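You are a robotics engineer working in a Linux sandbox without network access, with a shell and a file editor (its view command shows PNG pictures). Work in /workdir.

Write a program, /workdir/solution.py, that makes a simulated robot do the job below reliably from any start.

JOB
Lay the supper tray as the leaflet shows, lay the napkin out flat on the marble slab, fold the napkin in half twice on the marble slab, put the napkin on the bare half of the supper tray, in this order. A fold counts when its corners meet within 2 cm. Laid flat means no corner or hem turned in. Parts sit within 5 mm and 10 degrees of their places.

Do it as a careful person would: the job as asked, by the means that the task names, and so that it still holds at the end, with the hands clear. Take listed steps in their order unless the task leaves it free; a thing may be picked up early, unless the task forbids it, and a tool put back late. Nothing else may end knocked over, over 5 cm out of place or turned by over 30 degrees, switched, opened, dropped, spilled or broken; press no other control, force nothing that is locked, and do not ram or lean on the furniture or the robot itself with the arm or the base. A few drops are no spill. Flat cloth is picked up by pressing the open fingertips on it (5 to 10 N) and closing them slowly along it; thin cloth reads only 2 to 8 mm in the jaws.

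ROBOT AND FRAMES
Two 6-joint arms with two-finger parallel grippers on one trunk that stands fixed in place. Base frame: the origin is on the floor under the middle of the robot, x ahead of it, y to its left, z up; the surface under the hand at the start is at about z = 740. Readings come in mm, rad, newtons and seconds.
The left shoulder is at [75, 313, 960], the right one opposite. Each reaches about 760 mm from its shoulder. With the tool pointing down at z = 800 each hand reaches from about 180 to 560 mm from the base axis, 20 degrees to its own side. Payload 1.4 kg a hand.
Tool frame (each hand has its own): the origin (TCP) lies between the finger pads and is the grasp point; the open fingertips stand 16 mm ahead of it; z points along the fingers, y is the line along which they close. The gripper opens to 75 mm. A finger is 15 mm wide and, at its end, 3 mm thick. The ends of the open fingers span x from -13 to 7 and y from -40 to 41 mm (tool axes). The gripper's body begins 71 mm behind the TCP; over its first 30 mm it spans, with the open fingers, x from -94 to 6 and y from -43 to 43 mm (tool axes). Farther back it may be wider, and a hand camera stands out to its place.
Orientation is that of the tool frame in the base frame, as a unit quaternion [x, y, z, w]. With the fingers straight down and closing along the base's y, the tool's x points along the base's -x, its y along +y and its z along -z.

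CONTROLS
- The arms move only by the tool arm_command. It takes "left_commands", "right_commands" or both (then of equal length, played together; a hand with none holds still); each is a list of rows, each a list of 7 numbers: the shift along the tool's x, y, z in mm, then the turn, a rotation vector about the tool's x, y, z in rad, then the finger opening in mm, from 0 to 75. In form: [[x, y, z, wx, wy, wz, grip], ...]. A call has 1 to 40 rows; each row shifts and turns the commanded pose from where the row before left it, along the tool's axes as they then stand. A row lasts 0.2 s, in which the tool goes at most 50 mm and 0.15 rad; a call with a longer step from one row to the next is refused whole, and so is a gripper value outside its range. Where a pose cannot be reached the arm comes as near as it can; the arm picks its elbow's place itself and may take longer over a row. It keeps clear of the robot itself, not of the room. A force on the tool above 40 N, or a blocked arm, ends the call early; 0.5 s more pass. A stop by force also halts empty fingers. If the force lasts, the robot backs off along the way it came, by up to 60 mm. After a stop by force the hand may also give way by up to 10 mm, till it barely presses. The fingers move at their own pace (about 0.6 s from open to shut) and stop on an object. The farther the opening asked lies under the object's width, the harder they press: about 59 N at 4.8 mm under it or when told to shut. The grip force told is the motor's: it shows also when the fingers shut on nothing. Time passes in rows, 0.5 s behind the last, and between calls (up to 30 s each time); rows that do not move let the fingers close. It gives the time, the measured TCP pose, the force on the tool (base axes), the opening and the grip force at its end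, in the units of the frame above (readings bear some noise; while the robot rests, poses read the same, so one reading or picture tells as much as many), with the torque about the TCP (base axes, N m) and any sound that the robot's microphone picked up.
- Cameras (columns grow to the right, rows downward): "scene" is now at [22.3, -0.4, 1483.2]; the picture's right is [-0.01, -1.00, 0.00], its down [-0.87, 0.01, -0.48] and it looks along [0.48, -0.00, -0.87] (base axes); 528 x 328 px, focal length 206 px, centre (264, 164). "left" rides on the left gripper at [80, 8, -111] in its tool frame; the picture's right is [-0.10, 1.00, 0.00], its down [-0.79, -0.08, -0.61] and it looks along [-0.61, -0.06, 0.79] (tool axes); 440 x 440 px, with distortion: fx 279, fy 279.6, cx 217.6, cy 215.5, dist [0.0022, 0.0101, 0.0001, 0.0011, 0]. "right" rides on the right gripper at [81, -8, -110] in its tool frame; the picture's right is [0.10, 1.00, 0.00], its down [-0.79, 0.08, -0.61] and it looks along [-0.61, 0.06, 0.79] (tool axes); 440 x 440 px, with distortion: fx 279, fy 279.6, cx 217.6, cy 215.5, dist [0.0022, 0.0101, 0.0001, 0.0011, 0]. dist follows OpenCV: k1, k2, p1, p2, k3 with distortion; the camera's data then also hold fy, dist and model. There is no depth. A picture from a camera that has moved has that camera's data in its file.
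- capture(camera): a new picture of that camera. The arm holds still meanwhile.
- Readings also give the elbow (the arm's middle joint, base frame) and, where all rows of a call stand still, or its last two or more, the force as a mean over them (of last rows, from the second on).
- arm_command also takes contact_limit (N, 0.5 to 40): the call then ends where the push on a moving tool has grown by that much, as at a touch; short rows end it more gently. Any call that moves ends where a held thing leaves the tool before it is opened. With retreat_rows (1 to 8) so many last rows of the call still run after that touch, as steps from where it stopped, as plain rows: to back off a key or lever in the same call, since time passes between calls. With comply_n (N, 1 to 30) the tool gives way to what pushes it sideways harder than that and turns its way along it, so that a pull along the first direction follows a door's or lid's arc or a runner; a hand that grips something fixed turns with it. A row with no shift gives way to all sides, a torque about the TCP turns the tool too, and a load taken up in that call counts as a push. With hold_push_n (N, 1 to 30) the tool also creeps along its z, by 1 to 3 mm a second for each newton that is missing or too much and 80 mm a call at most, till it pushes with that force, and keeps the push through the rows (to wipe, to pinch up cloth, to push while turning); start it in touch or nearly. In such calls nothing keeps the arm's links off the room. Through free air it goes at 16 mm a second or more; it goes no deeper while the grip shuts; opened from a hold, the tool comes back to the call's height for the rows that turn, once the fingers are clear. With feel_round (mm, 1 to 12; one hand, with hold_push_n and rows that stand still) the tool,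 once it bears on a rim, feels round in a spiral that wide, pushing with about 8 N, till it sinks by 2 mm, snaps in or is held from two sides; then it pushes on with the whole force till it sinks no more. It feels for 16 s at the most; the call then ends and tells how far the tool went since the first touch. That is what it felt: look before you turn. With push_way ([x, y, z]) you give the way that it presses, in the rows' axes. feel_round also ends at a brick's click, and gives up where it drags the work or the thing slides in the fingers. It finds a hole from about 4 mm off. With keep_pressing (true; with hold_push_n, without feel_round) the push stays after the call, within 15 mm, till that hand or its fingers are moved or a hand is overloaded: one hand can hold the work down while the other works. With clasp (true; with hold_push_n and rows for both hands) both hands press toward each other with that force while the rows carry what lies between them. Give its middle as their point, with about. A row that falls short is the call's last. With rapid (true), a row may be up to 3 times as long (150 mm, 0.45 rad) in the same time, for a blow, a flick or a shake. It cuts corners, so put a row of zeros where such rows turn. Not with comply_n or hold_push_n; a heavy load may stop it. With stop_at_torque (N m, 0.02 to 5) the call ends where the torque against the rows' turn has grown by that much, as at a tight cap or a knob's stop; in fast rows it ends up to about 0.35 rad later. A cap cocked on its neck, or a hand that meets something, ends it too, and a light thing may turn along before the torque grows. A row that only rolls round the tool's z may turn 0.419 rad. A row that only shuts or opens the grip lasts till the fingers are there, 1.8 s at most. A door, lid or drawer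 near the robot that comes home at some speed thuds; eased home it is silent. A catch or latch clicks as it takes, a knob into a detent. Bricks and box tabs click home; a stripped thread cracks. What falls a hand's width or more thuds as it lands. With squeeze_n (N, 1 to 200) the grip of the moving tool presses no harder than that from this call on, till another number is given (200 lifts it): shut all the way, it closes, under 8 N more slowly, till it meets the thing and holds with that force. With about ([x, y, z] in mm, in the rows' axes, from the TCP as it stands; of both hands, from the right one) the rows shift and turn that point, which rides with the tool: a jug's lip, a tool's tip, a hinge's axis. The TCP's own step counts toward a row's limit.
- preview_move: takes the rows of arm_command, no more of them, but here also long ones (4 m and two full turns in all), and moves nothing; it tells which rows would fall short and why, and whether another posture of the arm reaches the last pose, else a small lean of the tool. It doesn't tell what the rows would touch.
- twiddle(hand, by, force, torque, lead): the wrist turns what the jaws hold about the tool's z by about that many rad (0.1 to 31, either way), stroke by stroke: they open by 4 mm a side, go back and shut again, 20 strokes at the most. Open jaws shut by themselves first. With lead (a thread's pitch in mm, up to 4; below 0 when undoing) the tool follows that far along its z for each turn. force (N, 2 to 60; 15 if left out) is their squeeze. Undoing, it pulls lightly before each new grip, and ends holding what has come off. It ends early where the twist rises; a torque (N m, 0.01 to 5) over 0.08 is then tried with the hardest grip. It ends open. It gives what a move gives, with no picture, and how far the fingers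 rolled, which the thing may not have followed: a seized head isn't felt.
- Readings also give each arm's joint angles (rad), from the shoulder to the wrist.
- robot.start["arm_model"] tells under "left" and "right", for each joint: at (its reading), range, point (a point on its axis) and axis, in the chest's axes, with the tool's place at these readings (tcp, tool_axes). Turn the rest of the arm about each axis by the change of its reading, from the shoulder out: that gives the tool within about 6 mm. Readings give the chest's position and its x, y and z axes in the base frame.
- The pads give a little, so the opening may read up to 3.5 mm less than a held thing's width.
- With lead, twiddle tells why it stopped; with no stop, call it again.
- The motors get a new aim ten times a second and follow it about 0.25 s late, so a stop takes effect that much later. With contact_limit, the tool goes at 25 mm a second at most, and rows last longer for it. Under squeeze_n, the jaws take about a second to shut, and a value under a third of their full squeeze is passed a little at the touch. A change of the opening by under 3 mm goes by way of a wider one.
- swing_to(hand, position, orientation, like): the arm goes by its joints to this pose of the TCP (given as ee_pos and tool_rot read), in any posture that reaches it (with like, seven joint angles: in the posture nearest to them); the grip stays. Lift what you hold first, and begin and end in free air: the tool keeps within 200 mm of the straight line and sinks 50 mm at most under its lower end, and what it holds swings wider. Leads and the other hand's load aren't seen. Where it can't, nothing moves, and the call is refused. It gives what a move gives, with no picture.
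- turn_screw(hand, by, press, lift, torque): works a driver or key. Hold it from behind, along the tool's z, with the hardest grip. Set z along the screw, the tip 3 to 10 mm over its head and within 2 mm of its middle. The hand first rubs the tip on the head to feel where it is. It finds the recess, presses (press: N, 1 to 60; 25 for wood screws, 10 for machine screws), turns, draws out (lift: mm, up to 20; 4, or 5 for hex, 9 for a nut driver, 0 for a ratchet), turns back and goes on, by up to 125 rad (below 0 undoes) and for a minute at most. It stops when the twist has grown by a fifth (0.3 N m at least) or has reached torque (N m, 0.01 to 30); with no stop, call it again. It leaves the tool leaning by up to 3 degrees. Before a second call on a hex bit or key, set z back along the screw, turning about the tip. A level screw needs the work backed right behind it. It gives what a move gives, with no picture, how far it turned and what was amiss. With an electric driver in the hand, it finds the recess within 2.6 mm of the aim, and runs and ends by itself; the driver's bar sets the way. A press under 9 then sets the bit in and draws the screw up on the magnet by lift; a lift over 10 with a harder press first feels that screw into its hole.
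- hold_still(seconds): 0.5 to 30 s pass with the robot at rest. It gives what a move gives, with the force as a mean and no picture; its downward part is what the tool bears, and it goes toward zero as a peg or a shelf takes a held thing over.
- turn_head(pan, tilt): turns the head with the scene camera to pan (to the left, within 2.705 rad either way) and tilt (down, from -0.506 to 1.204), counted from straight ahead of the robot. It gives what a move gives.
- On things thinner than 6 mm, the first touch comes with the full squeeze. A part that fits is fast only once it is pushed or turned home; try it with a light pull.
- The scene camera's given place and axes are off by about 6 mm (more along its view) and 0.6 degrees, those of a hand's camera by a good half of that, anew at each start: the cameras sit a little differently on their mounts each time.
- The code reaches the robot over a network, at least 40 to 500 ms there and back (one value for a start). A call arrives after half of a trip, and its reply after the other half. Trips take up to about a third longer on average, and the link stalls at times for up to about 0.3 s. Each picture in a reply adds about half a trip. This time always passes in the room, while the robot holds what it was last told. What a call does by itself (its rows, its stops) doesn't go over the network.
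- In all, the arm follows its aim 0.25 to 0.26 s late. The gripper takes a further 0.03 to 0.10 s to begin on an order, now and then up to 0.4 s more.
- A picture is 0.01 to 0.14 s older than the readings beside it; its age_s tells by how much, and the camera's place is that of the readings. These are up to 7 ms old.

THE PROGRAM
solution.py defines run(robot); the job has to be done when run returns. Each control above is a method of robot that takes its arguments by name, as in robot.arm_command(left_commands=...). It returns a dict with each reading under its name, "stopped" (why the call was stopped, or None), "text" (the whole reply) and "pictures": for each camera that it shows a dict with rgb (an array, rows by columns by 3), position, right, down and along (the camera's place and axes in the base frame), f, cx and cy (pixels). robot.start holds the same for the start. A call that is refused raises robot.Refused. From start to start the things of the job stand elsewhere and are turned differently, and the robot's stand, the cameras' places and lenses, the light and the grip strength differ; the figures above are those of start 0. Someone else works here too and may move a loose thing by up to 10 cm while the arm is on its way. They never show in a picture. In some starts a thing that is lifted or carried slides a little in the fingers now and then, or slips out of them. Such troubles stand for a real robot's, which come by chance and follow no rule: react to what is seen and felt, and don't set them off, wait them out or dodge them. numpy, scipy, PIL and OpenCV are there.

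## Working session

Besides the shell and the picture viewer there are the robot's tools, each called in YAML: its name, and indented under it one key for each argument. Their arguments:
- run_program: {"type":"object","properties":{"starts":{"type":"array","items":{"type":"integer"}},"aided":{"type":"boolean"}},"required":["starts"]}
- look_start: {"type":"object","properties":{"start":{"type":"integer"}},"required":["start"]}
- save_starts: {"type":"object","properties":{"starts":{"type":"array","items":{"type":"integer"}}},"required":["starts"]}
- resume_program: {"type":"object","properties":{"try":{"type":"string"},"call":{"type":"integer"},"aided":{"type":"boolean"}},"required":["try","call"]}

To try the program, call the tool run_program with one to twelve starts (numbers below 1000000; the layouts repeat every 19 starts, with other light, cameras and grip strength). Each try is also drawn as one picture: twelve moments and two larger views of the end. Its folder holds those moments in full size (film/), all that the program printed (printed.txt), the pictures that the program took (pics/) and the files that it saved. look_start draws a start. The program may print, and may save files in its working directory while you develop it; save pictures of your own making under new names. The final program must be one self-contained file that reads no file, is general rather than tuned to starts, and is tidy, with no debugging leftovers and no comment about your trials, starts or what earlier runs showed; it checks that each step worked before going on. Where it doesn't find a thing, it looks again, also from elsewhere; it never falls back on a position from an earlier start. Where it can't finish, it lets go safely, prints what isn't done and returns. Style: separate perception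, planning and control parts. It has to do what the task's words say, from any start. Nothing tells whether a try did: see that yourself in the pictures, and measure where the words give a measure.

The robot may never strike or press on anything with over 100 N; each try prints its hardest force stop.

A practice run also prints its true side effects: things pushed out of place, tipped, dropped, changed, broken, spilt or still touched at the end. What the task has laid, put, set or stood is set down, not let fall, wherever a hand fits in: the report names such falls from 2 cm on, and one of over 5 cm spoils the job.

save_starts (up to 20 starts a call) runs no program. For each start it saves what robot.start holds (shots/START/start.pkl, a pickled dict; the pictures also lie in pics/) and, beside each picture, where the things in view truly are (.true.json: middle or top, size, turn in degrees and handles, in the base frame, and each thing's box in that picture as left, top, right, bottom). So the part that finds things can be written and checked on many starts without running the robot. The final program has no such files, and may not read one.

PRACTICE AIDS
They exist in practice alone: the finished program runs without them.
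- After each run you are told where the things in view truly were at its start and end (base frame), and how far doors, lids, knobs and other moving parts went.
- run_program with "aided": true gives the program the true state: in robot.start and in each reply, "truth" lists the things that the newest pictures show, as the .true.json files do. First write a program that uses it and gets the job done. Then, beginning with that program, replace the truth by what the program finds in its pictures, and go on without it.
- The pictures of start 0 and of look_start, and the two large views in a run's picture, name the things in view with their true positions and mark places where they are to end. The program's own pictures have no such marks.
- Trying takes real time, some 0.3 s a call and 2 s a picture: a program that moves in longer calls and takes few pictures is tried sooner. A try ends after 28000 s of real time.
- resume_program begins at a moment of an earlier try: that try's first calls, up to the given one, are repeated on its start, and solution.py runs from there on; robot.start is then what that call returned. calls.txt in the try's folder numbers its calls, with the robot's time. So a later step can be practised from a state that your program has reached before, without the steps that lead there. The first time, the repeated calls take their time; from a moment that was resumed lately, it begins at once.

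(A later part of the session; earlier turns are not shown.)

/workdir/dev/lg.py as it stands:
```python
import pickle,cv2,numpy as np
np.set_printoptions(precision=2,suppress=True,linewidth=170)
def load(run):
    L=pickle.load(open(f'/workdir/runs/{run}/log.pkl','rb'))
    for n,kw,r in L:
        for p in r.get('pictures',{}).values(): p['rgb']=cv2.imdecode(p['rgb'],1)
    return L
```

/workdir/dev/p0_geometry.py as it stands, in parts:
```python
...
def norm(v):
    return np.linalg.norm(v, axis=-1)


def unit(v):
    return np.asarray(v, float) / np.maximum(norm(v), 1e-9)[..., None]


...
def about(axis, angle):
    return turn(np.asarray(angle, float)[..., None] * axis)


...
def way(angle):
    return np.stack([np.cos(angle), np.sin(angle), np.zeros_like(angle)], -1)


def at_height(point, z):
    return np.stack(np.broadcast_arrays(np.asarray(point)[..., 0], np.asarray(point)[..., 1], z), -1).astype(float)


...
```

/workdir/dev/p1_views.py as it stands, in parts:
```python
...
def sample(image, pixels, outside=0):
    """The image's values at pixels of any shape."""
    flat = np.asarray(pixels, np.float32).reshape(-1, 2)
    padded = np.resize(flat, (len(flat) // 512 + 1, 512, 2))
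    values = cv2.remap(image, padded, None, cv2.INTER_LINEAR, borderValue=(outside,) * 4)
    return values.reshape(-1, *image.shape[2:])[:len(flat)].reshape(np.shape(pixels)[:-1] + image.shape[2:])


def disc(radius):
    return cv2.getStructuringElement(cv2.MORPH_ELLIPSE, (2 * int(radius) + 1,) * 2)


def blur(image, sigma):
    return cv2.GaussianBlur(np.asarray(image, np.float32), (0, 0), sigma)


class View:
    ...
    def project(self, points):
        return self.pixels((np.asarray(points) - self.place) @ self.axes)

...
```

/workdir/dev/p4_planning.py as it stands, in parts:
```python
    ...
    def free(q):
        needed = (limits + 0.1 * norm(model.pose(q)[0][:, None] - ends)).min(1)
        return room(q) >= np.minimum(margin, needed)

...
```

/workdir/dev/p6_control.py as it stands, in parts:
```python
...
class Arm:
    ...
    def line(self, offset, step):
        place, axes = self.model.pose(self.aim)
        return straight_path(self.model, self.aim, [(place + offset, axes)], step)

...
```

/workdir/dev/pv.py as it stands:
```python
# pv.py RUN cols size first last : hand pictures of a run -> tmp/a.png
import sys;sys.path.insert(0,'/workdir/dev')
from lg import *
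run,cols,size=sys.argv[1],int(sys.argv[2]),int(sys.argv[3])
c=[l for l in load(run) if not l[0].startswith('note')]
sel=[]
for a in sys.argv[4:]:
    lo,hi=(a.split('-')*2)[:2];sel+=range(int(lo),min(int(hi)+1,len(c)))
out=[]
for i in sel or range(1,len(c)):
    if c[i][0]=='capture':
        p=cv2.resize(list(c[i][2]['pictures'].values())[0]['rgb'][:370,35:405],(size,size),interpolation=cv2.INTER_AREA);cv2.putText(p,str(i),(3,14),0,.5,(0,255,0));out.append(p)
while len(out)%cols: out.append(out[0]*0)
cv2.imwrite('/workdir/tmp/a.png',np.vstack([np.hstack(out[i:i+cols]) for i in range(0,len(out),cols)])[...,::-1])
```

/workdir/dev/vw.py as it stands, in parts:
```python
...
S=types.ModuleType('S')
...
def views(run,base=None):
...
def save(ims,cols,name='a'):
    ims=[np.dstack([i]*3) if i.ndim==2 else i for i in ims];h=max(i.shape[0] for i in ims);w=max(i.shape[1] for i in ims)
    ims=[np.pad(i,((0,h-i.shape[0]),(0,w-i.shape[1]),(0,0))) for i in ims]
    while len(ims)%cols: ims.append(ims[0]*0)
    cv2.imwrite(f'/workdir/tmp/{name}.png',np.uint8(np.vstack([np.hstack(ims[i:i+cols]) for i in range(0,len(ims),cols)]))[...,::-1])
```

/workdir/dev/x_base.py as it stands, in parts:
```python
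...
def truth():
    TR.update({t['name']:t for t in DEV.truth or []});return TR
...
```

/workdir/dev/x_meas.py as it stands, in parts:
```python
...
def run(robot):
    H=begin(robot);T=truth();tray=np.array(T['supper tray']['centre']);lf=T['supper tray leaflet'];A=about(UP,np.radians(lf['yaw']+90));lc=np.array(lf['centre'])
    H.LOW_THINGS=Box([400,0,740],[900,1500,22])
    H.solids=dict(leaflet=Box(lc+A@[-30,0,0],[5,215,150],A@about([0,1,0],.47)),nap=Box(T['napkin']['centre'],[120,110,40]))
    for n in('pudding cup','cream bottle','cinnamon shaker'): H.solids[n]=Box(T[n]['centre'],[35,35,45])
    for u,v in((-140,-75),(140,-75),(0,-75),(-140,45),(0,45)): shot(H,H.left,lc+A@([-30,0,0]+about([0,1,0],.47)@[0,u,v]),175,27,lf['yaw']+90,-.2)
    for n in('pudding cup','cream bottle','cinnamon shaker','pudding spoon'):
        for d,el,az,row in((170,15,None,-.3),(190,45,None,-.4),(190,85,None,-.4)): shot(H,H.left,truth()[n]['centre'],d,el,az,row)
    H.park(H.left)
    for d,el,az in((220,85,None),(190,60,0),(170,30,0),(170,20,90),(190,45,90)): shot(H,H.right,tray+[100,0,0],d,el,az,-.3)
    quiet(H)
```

```bash
cd /workdir && python3 - <<'E'
import sys;sys.path.insert(0,'dev')
from vw import *
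out=[]
for run in('030_start5','030_start18'):
    V=views(run);ks=[k for k in V if k>37][:5];print(ks)
    lf=V[ks[-1]].truth['supper tray leaflet'];A=S.about(S.UP,np.radians(lf['yaw']+90));lc=np.array(lf['centre'])
    v,u=np.meshgrid(np.arange(150,-170,-.4),np.arange(220,-220,-.4),indexing='ij')
    pts=lc+([-30,0,0]+np.stack([0*u,u,v],-1)@S.about([0,1,0],.47).T)@A.T
    im=0;best=0*u
    for k in ks:
        w=V[k];px=w.project(pts);m=(S.sample(np.float32(w.free(6)),px)>.99)/S.norm(pts-w.place)
        im=np.where((m>best)[...,None],S.sample(w.rgb,px),im);best=np.maximum(m,best)
    out.append(im)
save(out,2)
E
```

```text
[39, 41, 43, 45, 47]
[39, 41, 43, 45, 47]
```

View /workdir/tmp/a.png

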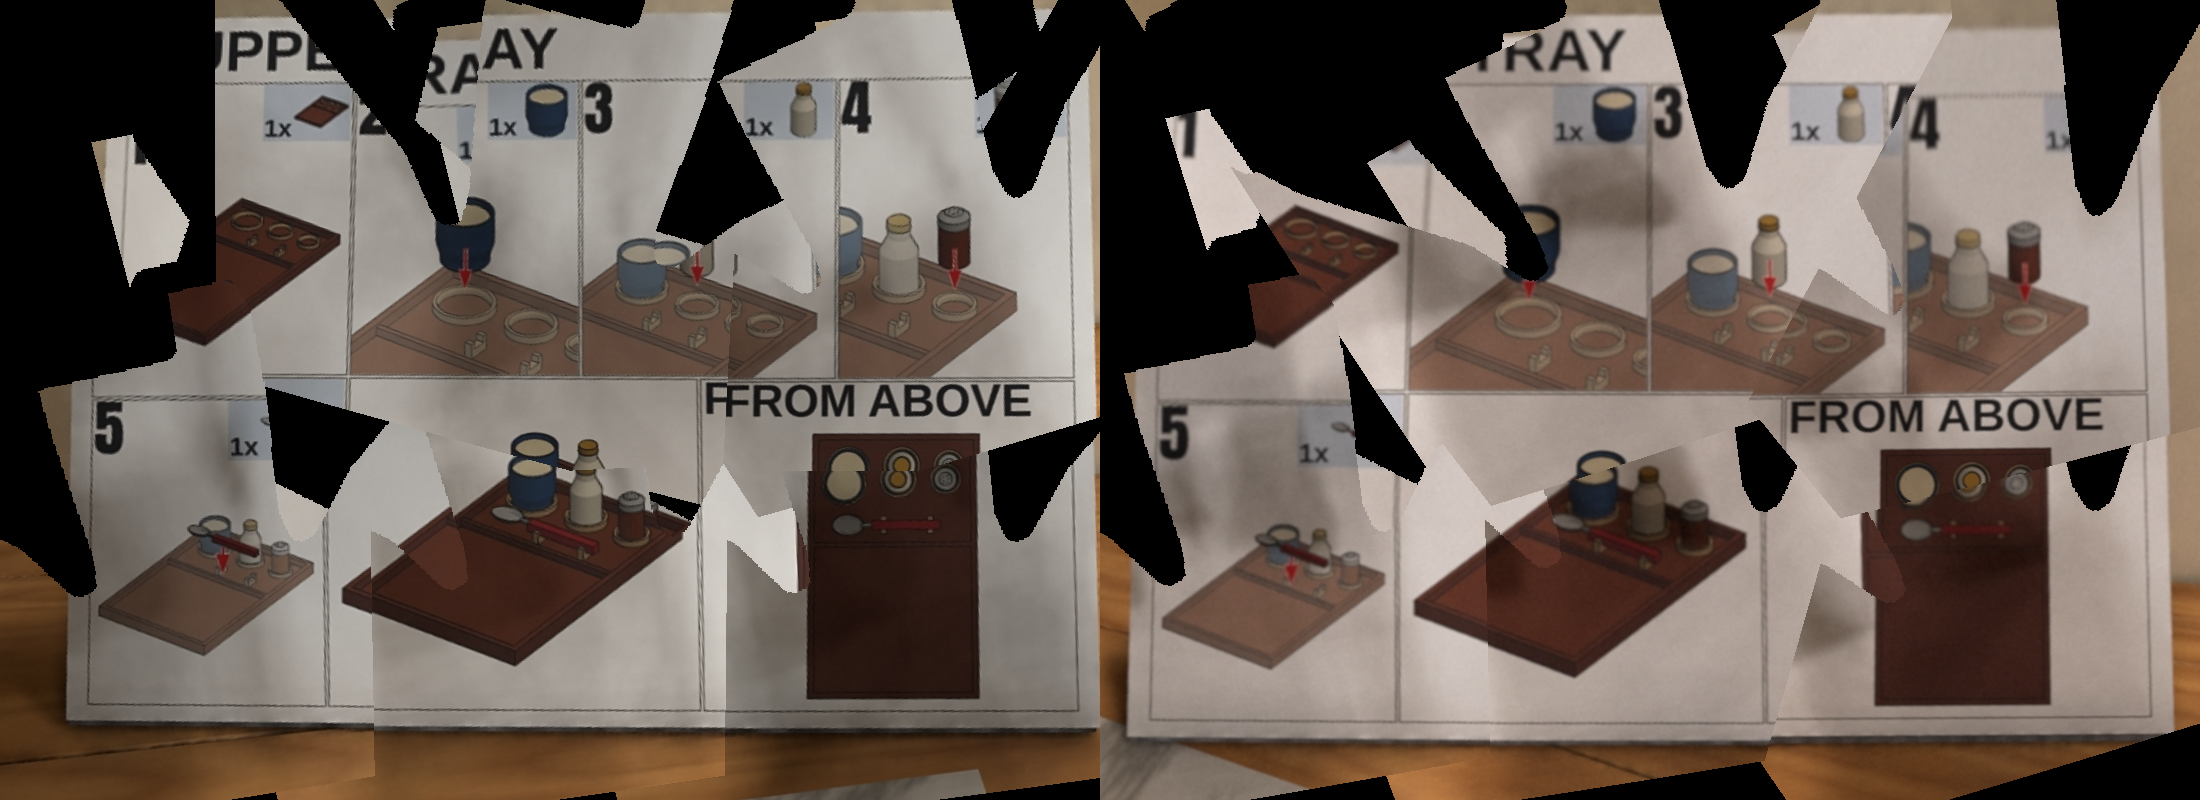

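```bash
cd /workdir && python3 - <<'E'
import sys;sys.path.insert(0,'dev')
from vw import *
out=[]
def grid(im):
    im=np.ascontiguousarray(np.uint8(np.clip(im,0,255)))
    for y in range(-110,120,10):
        c=int((125-y)*3.5);cv2.line(im,(c,0),(c,8),(0,255,0));cv2.line(im,(c,int((180-48)*3.5)),(c,int((180-45)*3.5)),(0,255,0))
        if y%20==0: cv2.putText(im,str(y),(c-10,int((180-40)*3.5)),0,.35,(0,255,0))
    for x in range(30,180,10):
        r=int((180-x)*3.5);cv2.line(im,(0,r),(8,r),(0,255,0));cv2.putText(im,str(x),(10,r+3),0,.35,(0,255,0))
    return im
X,Y=np.meshgrid(180-np.arange(560)/3.5,125-np.arange(875)/3.5,indexing='ij')
for run in('030_start5','030_start18','030_start0','030_start2'):
    V=views(run);w=V[[k for k in V if k>37][0]]
    m=np.uint8((S.blur(w.logs[...,0]-w.logs[...,1],1)>.3)&(w.free(3)>0)&(w.redness>.15));m=cv2.morphologyEx(m,cv2.MORPH_OPEN,S.disc(2))
    c=max(cv2.findContours(m,0,1)[0],key=cv2.contourArea);c=cv2.approxPolyDP(cv2.convexHull(c),6,True)[:,0];print(c.tolist())
    if len(c)!=4: continue
    c=cv2.cornerSubPix(np.float32(w.rgb[...,1]),np.float32(c)[:,None],(6,6),(-1,-1),(3,30,.01))[:,0]
    o=np.argsort(c[:,1]);a,b=c[o[:2]],c[o[2:]];a=a[np.argsort(a[:,0])];b=b[np.argsort(b[:,0])]
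    Hm=cv2.getPerspectiveTransform(np.float32([[-170,-115],[-170,115],[170,-115],[170,115]]),np.float32([*a,*b]))
    px=cv2.perspectiveTransform(np.float32(np.dstack([X,Y])),Hm);out.append(grid(cv2.remap(w.rgb,px,None,cv2.INTER_CUBIC)*1.8))
out=out[:2]
for run in('030_start5','030_start0'):
    V=views(run);w=V[[k for k in V if k>37][-5]];t=w.truth['supper tray']['centre']
    out.append(grid(S.sample(w.rgb,w.project(np.dstack([X+t[0],Y+t[1],0*X+757])))))
save(out,2)
E
```

```text
[[182, 74], [291, 90], [261, 246], [165, 233]]Traceback (most recent call last):
  File "<stdin>", line 18, in <module>
cv2.error: OpenCV(4.12.0) :-1: error: (-5:Bad argument) in function 'cornerSubPix'
> Overload resolution failed:
>  - Layout of the output array corners is incompatible with cv::Mat
>  - Expected Ptr<cv::UMat> for argument 'corners'
```

View /workdir/tmp/a.png

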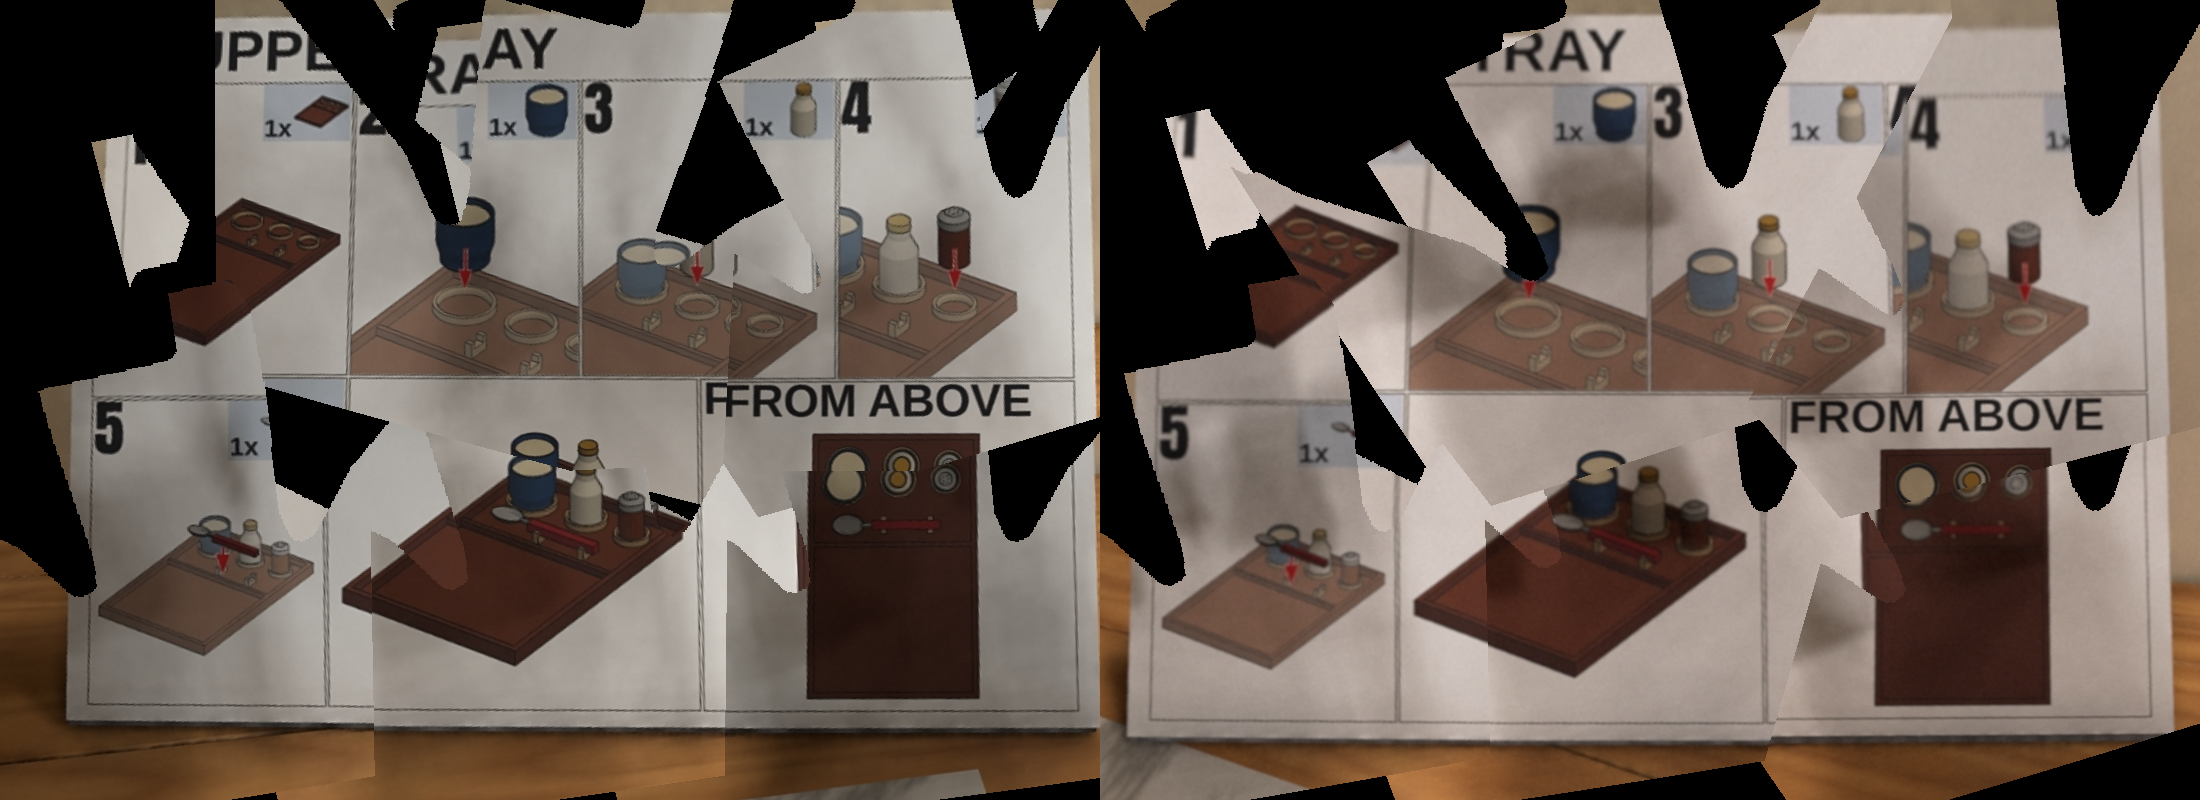

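```bash
cd /workdir && cat > tmp/m1.py <<'E'
import sys;sys.path.insert(0,'dev')
from vw import *
out=[]
def grid(im):
    im=np.ascontiguousarray(np.uint8(np.clip(im,0,255)))
    for y in range(-110,120,10):
        c=int((125-y)*3.5);cv2.line(im,(c,0),(c,8),(0,255,0));cv2.line(im,(c,int((180-48)*3.5)),(c,int((180-45)*3.5)),(0,255,0))
        if y%20==0: cv2.putText(im,str(y),(c-10,int((180-40)*3.5)),0,.35,(0,255,0))
    for x in range(30,180,10):
        r=int((180-x)*3.5);cv2.line(im,(0,r),(8,r),(0,255,0));cv2.putText(im,str(x),(10,r+3),0,.35,(0,255,0))
    return im
X,Y=np.meshgrid(180-np.arange(560)/3.5,125-np.arange(875)/3.5,indexing='ij')
for run in('030_start5','030_start18','030_start0','030_start2'):
    V=views(run);w=V[[k for k in V if k>37][0]]
    m=np.uint8((S.blur(w.logs[...,0]-w.logs[...,1],1)>.3)&(w.free(3)>0)&(w.redness>.15));m=cv2.morphologyEx(m,cv2.MORPH_OPEN,S.disc(2))
    c=max(cv2.findContours(m,0,1)[0],key=cv2.contourArea);c=cv2.approxPolyDP(cv2.convexHull(c),6,True)[:,0];print(c.tolist())
    if len(c)!=4: continue
    c=cv2.cornerSubPix(np.float32(w.rgb[...,1]),np.float32(c).reshape(4,1,2).copy(),(6,6),(-1,-1),(3,30,.01))[:,0]
    o=np.argsort(c[:,1]);a,b=c[o[:2]],c[o[2:]];a=a[np.argsort(a[:,0])];b=b[np.argsort(b[:,0])]
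    Hm=cv2.getPerspectiveTransform(np.float32([[-170,-115],[-170,115],[170,-115],[170,115]]),np.float32([*a,*b]))
    px=cv2.perspectiveTransform(np.float32(np.dstack([X,Y])),Hm);out.append(grid(cv2.remap(w.rgb,px,None,cv2.INTER_CUBIC)*1.8))
out=out[:2]
for run in('030_start5','030_start0'):
    V=views(run);w=V[[k for k in V if k>37][-5]];t=w.truth['supper tray']['centre']
    out.append(grid(S.sample(w.rgb,w.project(np.dstack([X+t[0],Y+t[1],0*X+757])))))
save(out,2)
E
python3 tmp/m1.py
```

```text
[[182, 74], [291, 90], [261, 246], [165, 233]]
[[217, 59], [333, 100], [263, 249], [173, 219]]
[[264, 67], [286, 97], [292, 221], [195, 237], [171, 78]]
[[197, 107], [310, 123], [276, 276], [180, 265]]
```

View /workdir/tmp/a.png

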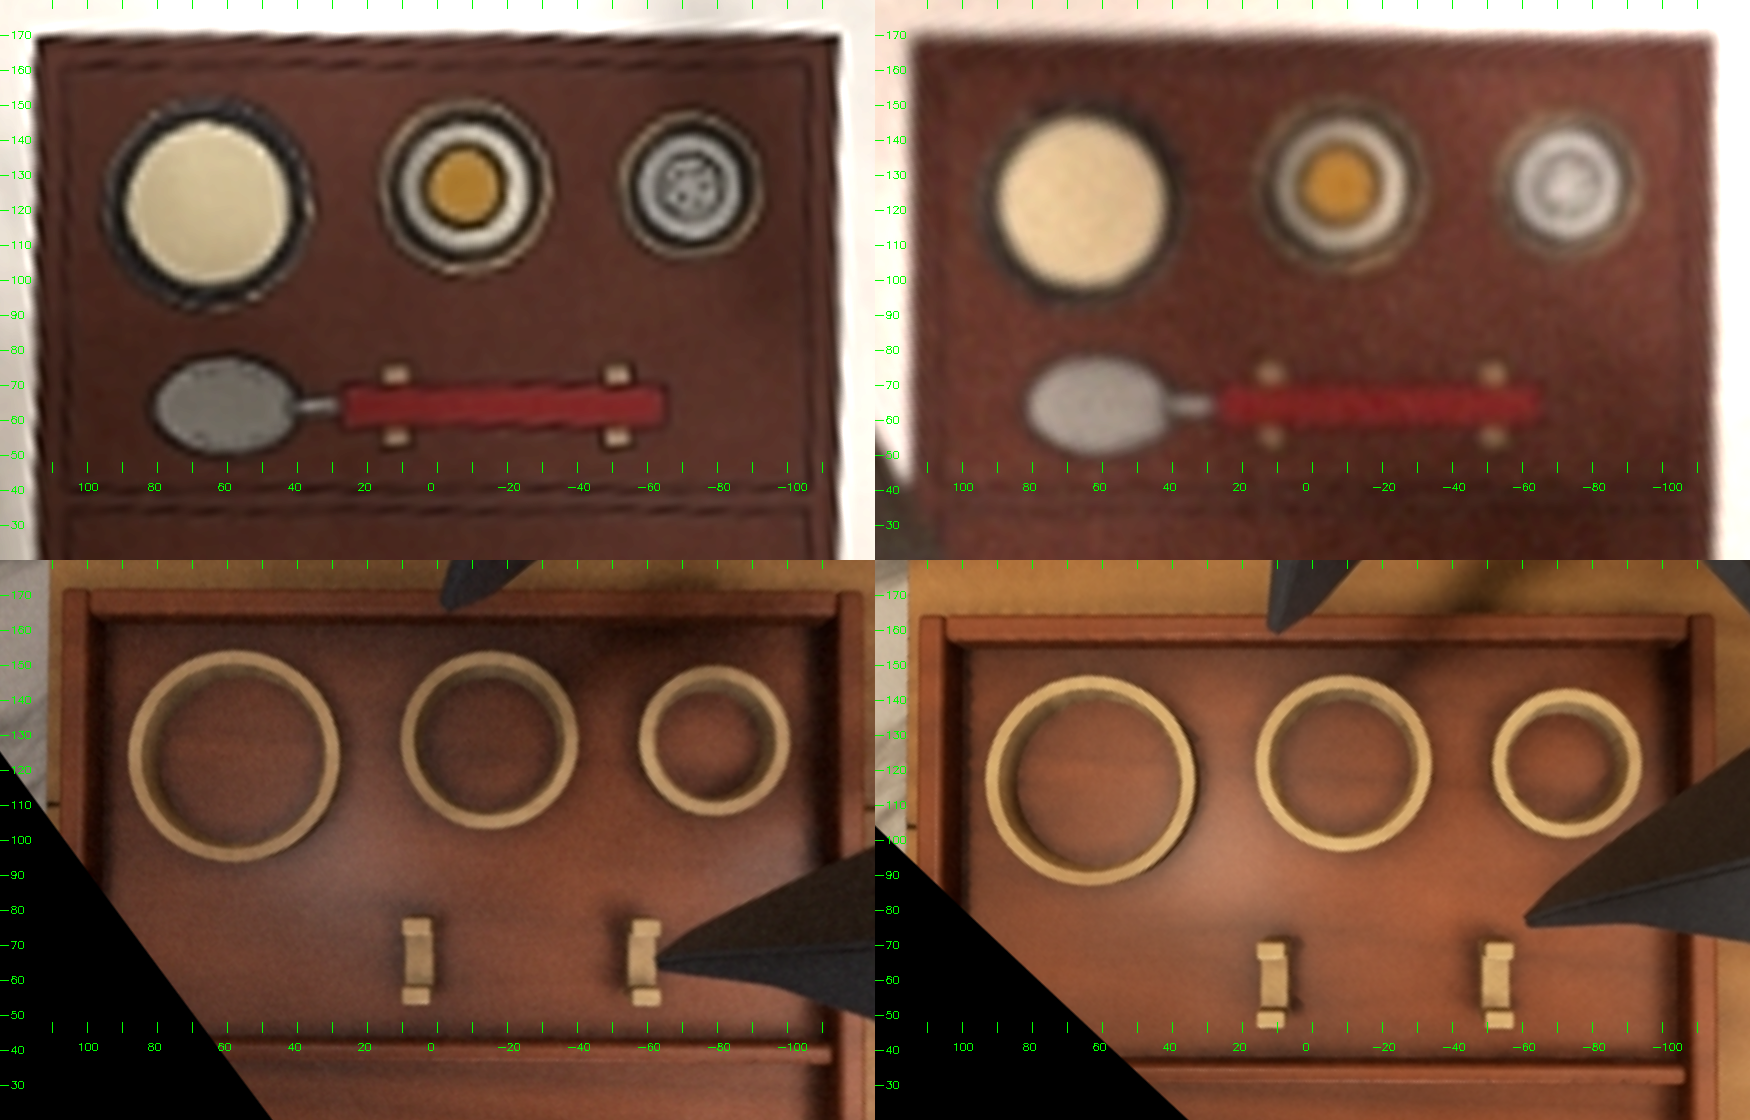

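```bash
cd /workdir
cat > tmp/m2.py <<'E'
import sys;sys.path.insert(0,'dev')
from vw import *
out=[]
def side(w,c,n=None,half=45,k=4):
    n=S.unit(S.at_height(np.array(c)-w.place,0)) if n is None else np.array(n);r=np.cross(n,S.UP)
    Z,U=np.meshgrid(95-np.arange(105*k)/k,np.arange(2*half*k)/k-half,indexing='ij')
    im=np.ascontiguousarray(np.uint8(np.clip(S.sample(w.rgb,w.project(c+U[...,None]*r+Z[...,None]*S.UP))*1.4,0,255)))
    for z in range(0,95,10): cv2.line(im,(0,(95-z)*k),(8,(95-z)*k),(0,255,0));cv2.putText(im,str(z),(10,(95-z)*k+3),0,.35,(0,255,0))
    return im
for run in('030_start5','030_start18','030_start0'):
    V=views(run);ks=[k for k in V if k>37];T=V[ks[-1]].truth;t=np.array(T['supper tray']['centre'])
    for i,n in enumerate(('pudding cup','cream bottle','cinnamon shaker')):
        w=V[ks[5+3*i]];out.append(side(w,S.at_height(w.truth[n]['centre'],w.truth[n]['foot_top_z'][0])))
    out.append(side(V[ks[-2]],t+[64,-54,-4]));out.append(side(V[ks[-2]],t+[126,-74,-4]))
save(out,5)
E
python3 tmp/m2.py; cp tmp/a.png tmp/b.png; python3 dev/pv.py 030_start2 5 370 49-53 67-72 75-82
```

```text
(no output)
```

View /workdir/tmp/b.png

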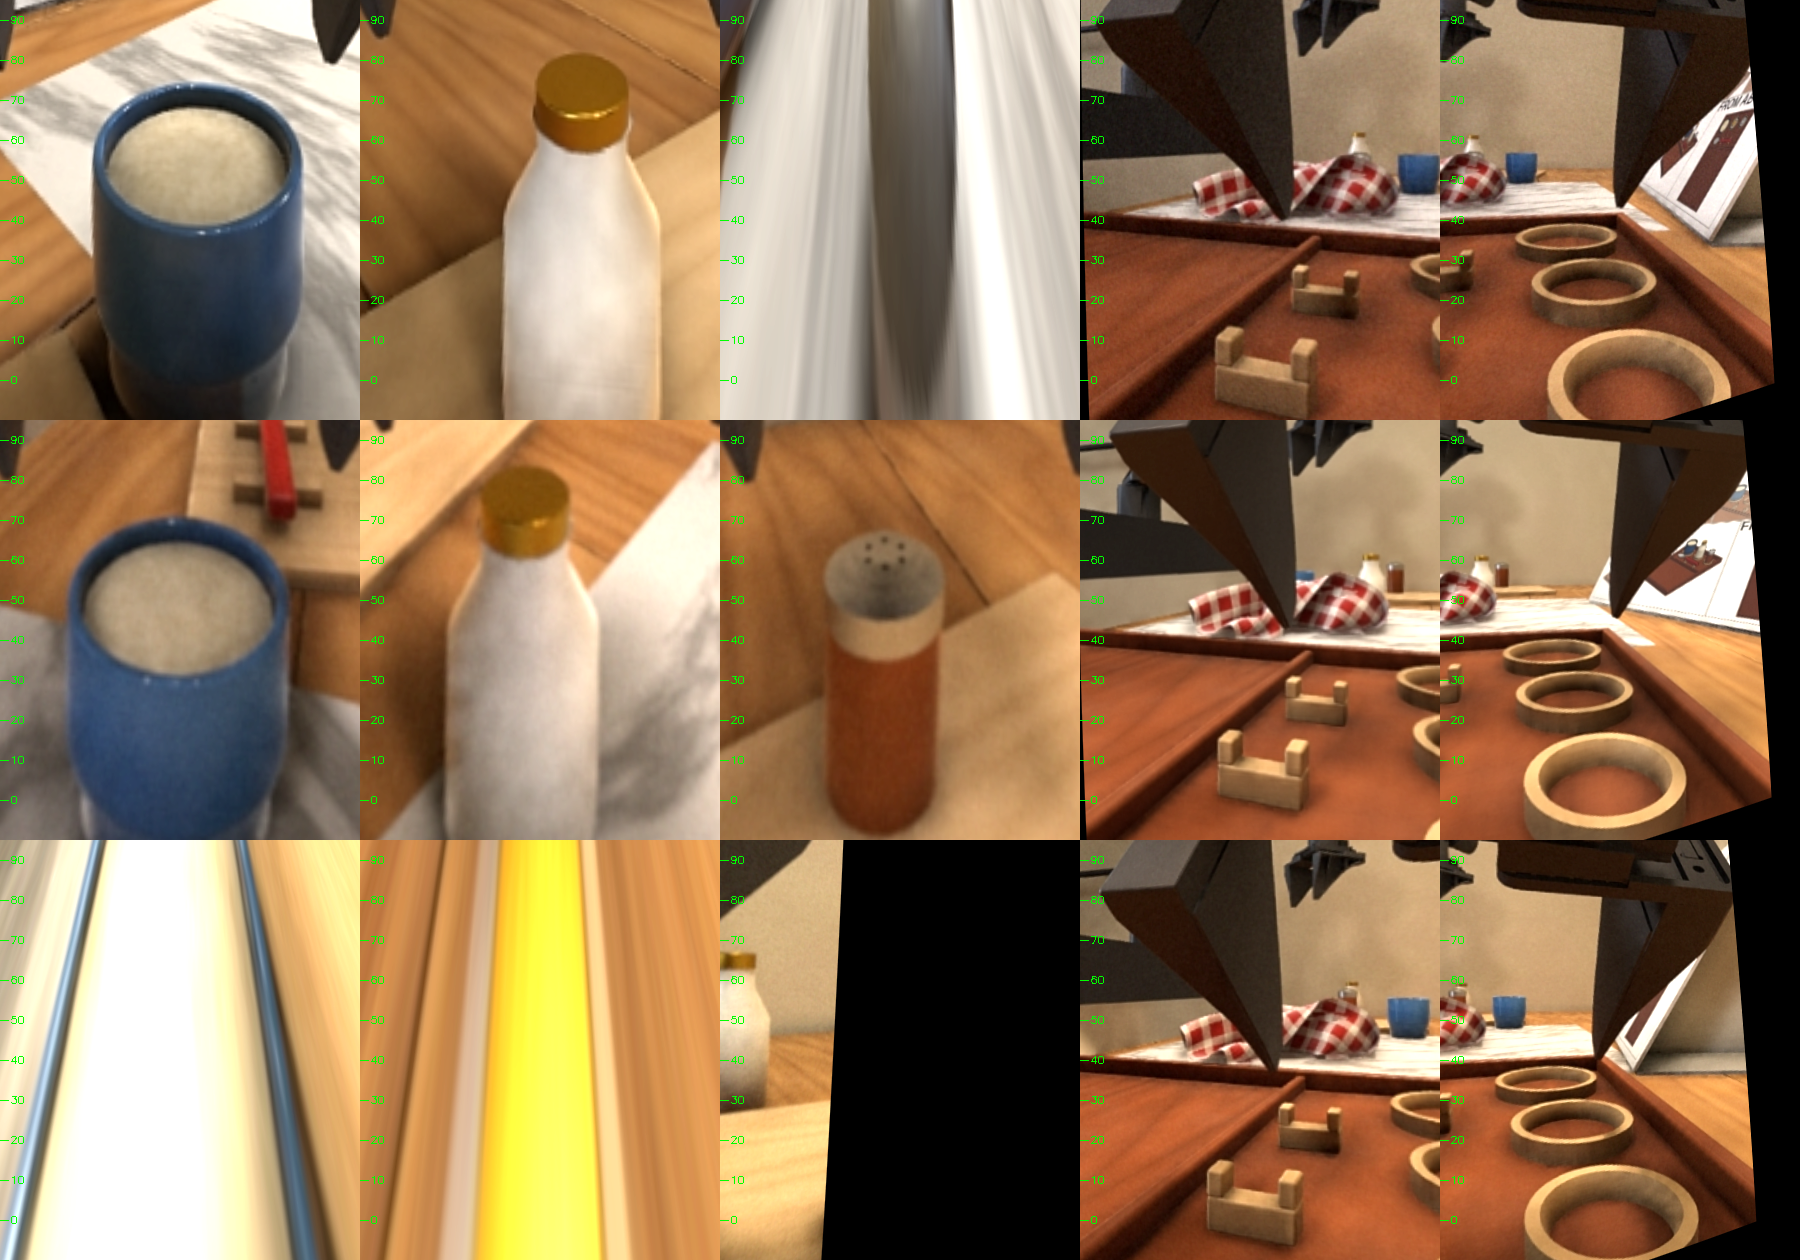

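View /workdir/tmp/a.png

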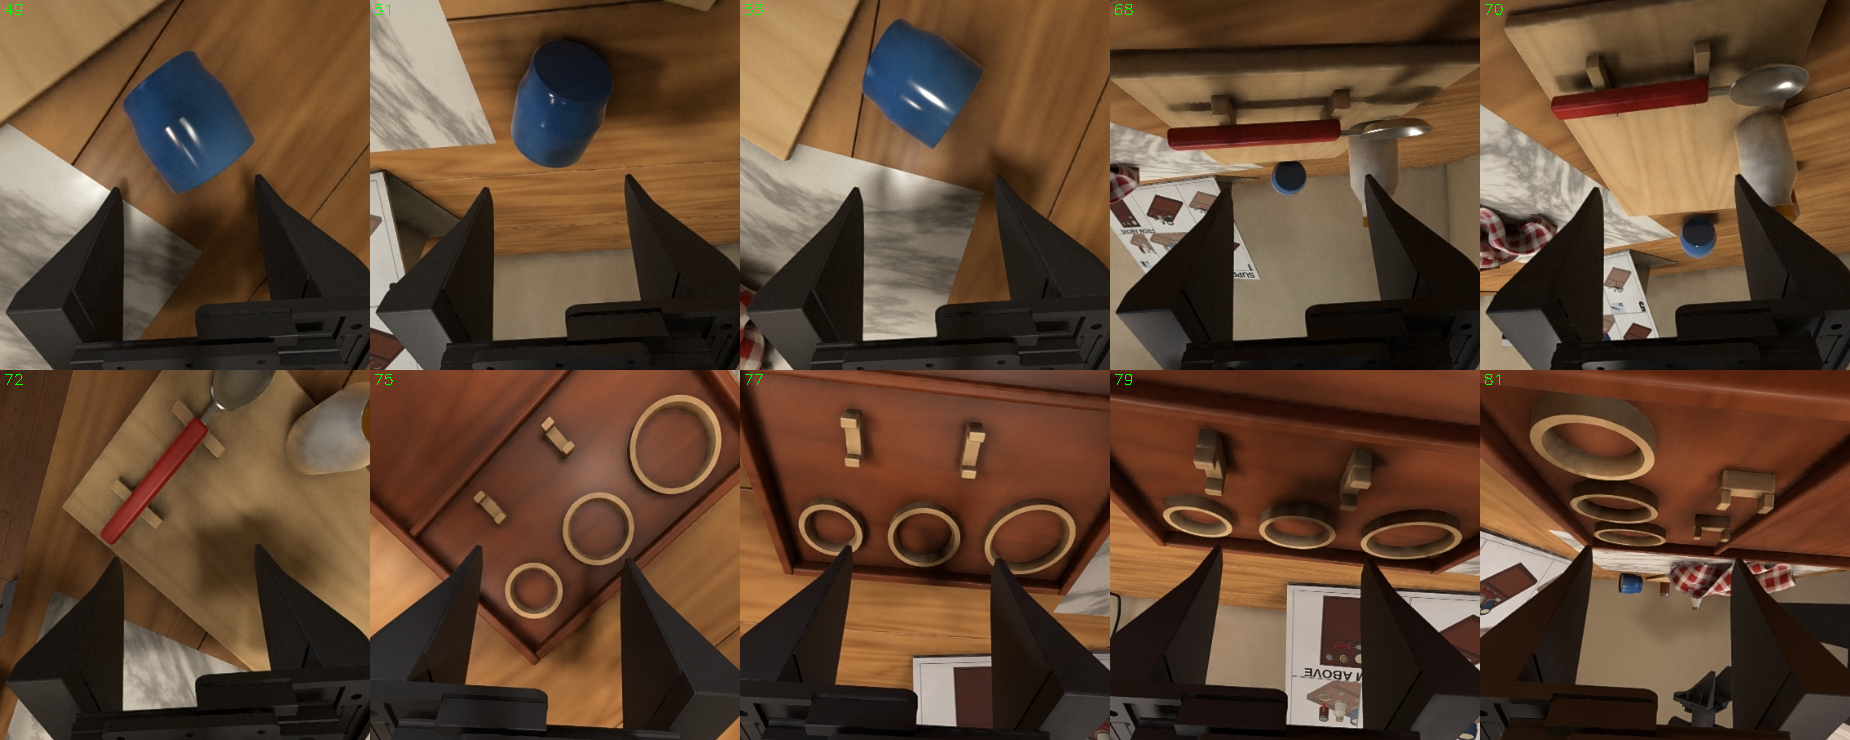

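```bash
cd /workdir && cat > dev/sets.py <<'E'
import sys;sys.path.insert(0,'/workdir/dev')
from vw import *
def runs():
    R={}
    for d in sorted(glob.glob('/workdir/runs/0*')):
        b=os.path.basename(d)
        if int(b[:3])>=23: R[int(b[9:])]=b
    return [R[k] for k in sorted(R)]
def first_truth(V):
    T={}
    for k in sorted(V)[::-1]: T.update(V[k].truth)
    return T
E
cat > tmp/m3.py <<'E'
import sys;sys.path.insert(0,'dev')
from sets import *
D={}
for run in runs():
    V=views(run);T=first_truth(V);W=[V[k] for k in V if k<=37 or run[:3]=='030']
    t=np.array(T['supper tray']['centre']);b=np.array(T['serving board']['centre']);R=S.about(S.UP,np.radians(T['serving board']['yaw']+90))
    pts=dict(marble=t+np.array([[15+x,330+y,-12] for x in(-150,120,170) for y in(-170,-140,110)]),tray=t+np.array([[x,y,-4] for x in(-120,-50,0) for y in(-70,0,70)]),
      board=b+np.array([[x,y,0] for x in(-50,-20,60) for y in(-60,0,60)])@R.T,table=np.array([[x,t[1]+y,740] for x in(t[0]-100,t[0],t[0]+200) for y in(-160,800)]),
      ring=t+np.array([[126,-10,4]])+23.2*S.way(np.arange(6.)),handle=T['pudding spoon']['centre']+np.array([[0,y,3] for y in(-50,-30,0)])@R.T)
    for n,l,cap in(('pudding cup','cup',21),('cream bottle','bottle',37),('cinnamon shaker','shaker',25)):
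        c=np.array(T[n]['centre']);pts[l]=c[None]-[0,0,0 if T[n]['tilt'] else 18]
        if not T[n]['tilt']: pts[l+'cap']=c[None]+[0,0,cap]
    for side in('left','right'):
        G={}
        for w in W:
            if w.model.side!=side: continue
            for k,p in pts.items():
                px=w.project(p);d=w.place-p;ok=(S.sample(w.free(8),px)>0)&(d[:,2]/S.norm(d)>.4)
                if k in('cup','bottle','shaker'): ok&=d[:,2]/S.norm(d)<.75
                l=S.sample(w.logs,px)[ok];G.setdefault(k,[]).extend(np.c_[l[:,0]-l[:,2],l@[1,-2,1],l[:,1]])
        ref=np.median(G['marble'],0);print(run[9:],side[0],ref,end=' ')
        for k in G: D.setdefault(k,[]).extend(np.array(G[k]).reshape(-1,3)-ref*[1,1,0])
print()
for k in D: print(k,len(D[k]),np.percentile(D[k],[5,25,50,75,95],axis=0).T.round(2).tolist())
E
python3 tmp/m3.py
```

```text
0 l [ 0.23 -0.08  5.12] 0 r [ 0.26 -0.05  5.11] 2 l [ 0.16 -0.05  5.22] 2 r [ 0.18 -0.01  5.13] 3 l [ 0.25 -0.    5.1 ] 3 r [0.19 0.01 5.09] 5 l [ 0.14 -0.03  4.96] 5 r [0.15 0.01 4.99] 7 l [ 0.19 -0.03  4.95] 7 r [0.25 0.   4.93] 8 l [ 0.18 -0.    5.01] 8 r [ 0.11 -0.01  5.17] 9 l [ 0.16 -0.04  5.06] 9 r [ 0.16 -0.03  5.1 ] 10 l [ 0.19 -0.02  4.95] 10 r [0.22 0.01 5.09] 13 l [0.07 0.   5.29] 13 r [0.06 0.01 5.32] 14 l [ 0.11 -0.03  5.22] 14 r [ 0.11 -0.    5.49] 17 l [ 0.26 -0.05  4.98] 17 r [ 0.26 -0.05  5.19] 18 l [0.19 0.   5.05] 18 r [ 0.17 -0.03  5.14] 19 l [ 0.08 -0.    4.69] 19 r [0.15 0.01 4.81] 20 l [ 0.15 -0.03  5.13] 20 r [ 0.18 -0.03  5.14] 21 l [ 0.24 -0.02  5.43] 21 r [ 0.16 -0.04  5.22] 22 l [ 0.18 -0.06  5.04] 22 r [ 0.24 -0.07  4.93] 23 l [ 0.17 -0.12  4.85] 23 r [ 0.21 -0.09  5.06] 26 l [ 0.27 -0.03  5.16] 26 r [ 0.17 -0.04  5.32] 27 l [ 0.22 -0.03  5.17] 27 r [ 0.13 -0.04  5.15] 29 l [ 0.18 -0.03  4.92] 29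 r [ 0.2  -0.03  5.09] 32 l [ 0.11 -0.06  5.06] 32 r [ 0.13 -0.04  5.05] 33 l [ 0.19 -0.03  5.23] 33 r [ 0.15 -0.03  5.25] 36 l [0.19 0.02 5.23] 36 r [0.17 0.   5.21] 
marble 1461 [[-0.05, -0.02, 0.0, 0.01, 0.04], [-0.02, -0.0, 0.0, 0.01, 0.02], [4.69, 4.96, 5.11, 5.25, 5.42]]
tray 1594 [[0.6, 0.73, 0.81, 0.88, 0.99], [0.13, 0.16, 0.18, 0.2, 0.22], [4.01, 4.23, 4.37, 4.5, 4.71]]
board 1256 [[0.27, 0.4, 0.43, 0.47, 0.53], [-0.16, -0.13, -0.12, -0.1, -0.06], [4.46, 4.8, 4.95, 5.06, 5.22]]
table 530 [[0.64, 0.73, 0.76, 0.8, 0.87], [-0.2, -0.18, -0.16, -0.14, -0.1], [4.16, 4.49, 4.72, 4.9, 5.11]]
ring 821 [[0.37, 0.47, 0.72, 0.91, 1.04], [-0.13, -0.08, -0.03, 0.1, 0.19], [3.76, 4.16, 4.41, 4.75, 5.08]]
handle 347 [[0.48, 0.82, 1.14, 1.4, 1.59], [-0.02, 0.64, 0.83, 0.99, 1.11], [3.32, 3.67, 3.94, 4.23, 4.61]]
cup 54 [[-1.12, -0.9, -0.8, -0.64, -0.33], [-0.09, -0.0, 0.05, 0.09, 0.11], [3.35, 3.79, 4.07, 4.27, 4.56]]
cupcap 91 [[-0.01, 0.06, 0.09, 0.13, 0.17], [-0.1, -0.09, -0.08, -0.06, -0.03], [4.89, 5.11, 5.21, 5.34, 5.44]]
bottle 57 [[-0.06, -0.01, 0.06, 0.13, 0.27], [-0.05, -0.03, -0.01, 0.0, 0.02], [4.57, 4.79, 5.01, 5.18, 5.35]]
bottlecap 80 [[0.67, 1.34, 1.54, 1.75, 1.88], [-1.17, -1.06, -0.96, -0.86, -0.22], [4.08, 4.22, 4.39, 4.84, 5.22]]
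shaker 55 [[0.04, 0.98, 1.28, 1.37, 1.57], [-0.19, -0.12, -0.03, 0.1, 0.19], [3.3, 3.53, 3.71, 3.85, 4.87]]
shakercap 99 [[-0.1, 0.02, 0.1, 0.15, 0.23], [-0.09, -0.05, -0.03, -0.01, 0.02], [4.16, 4.43, 4.65, 4.85, 5.47]]
```

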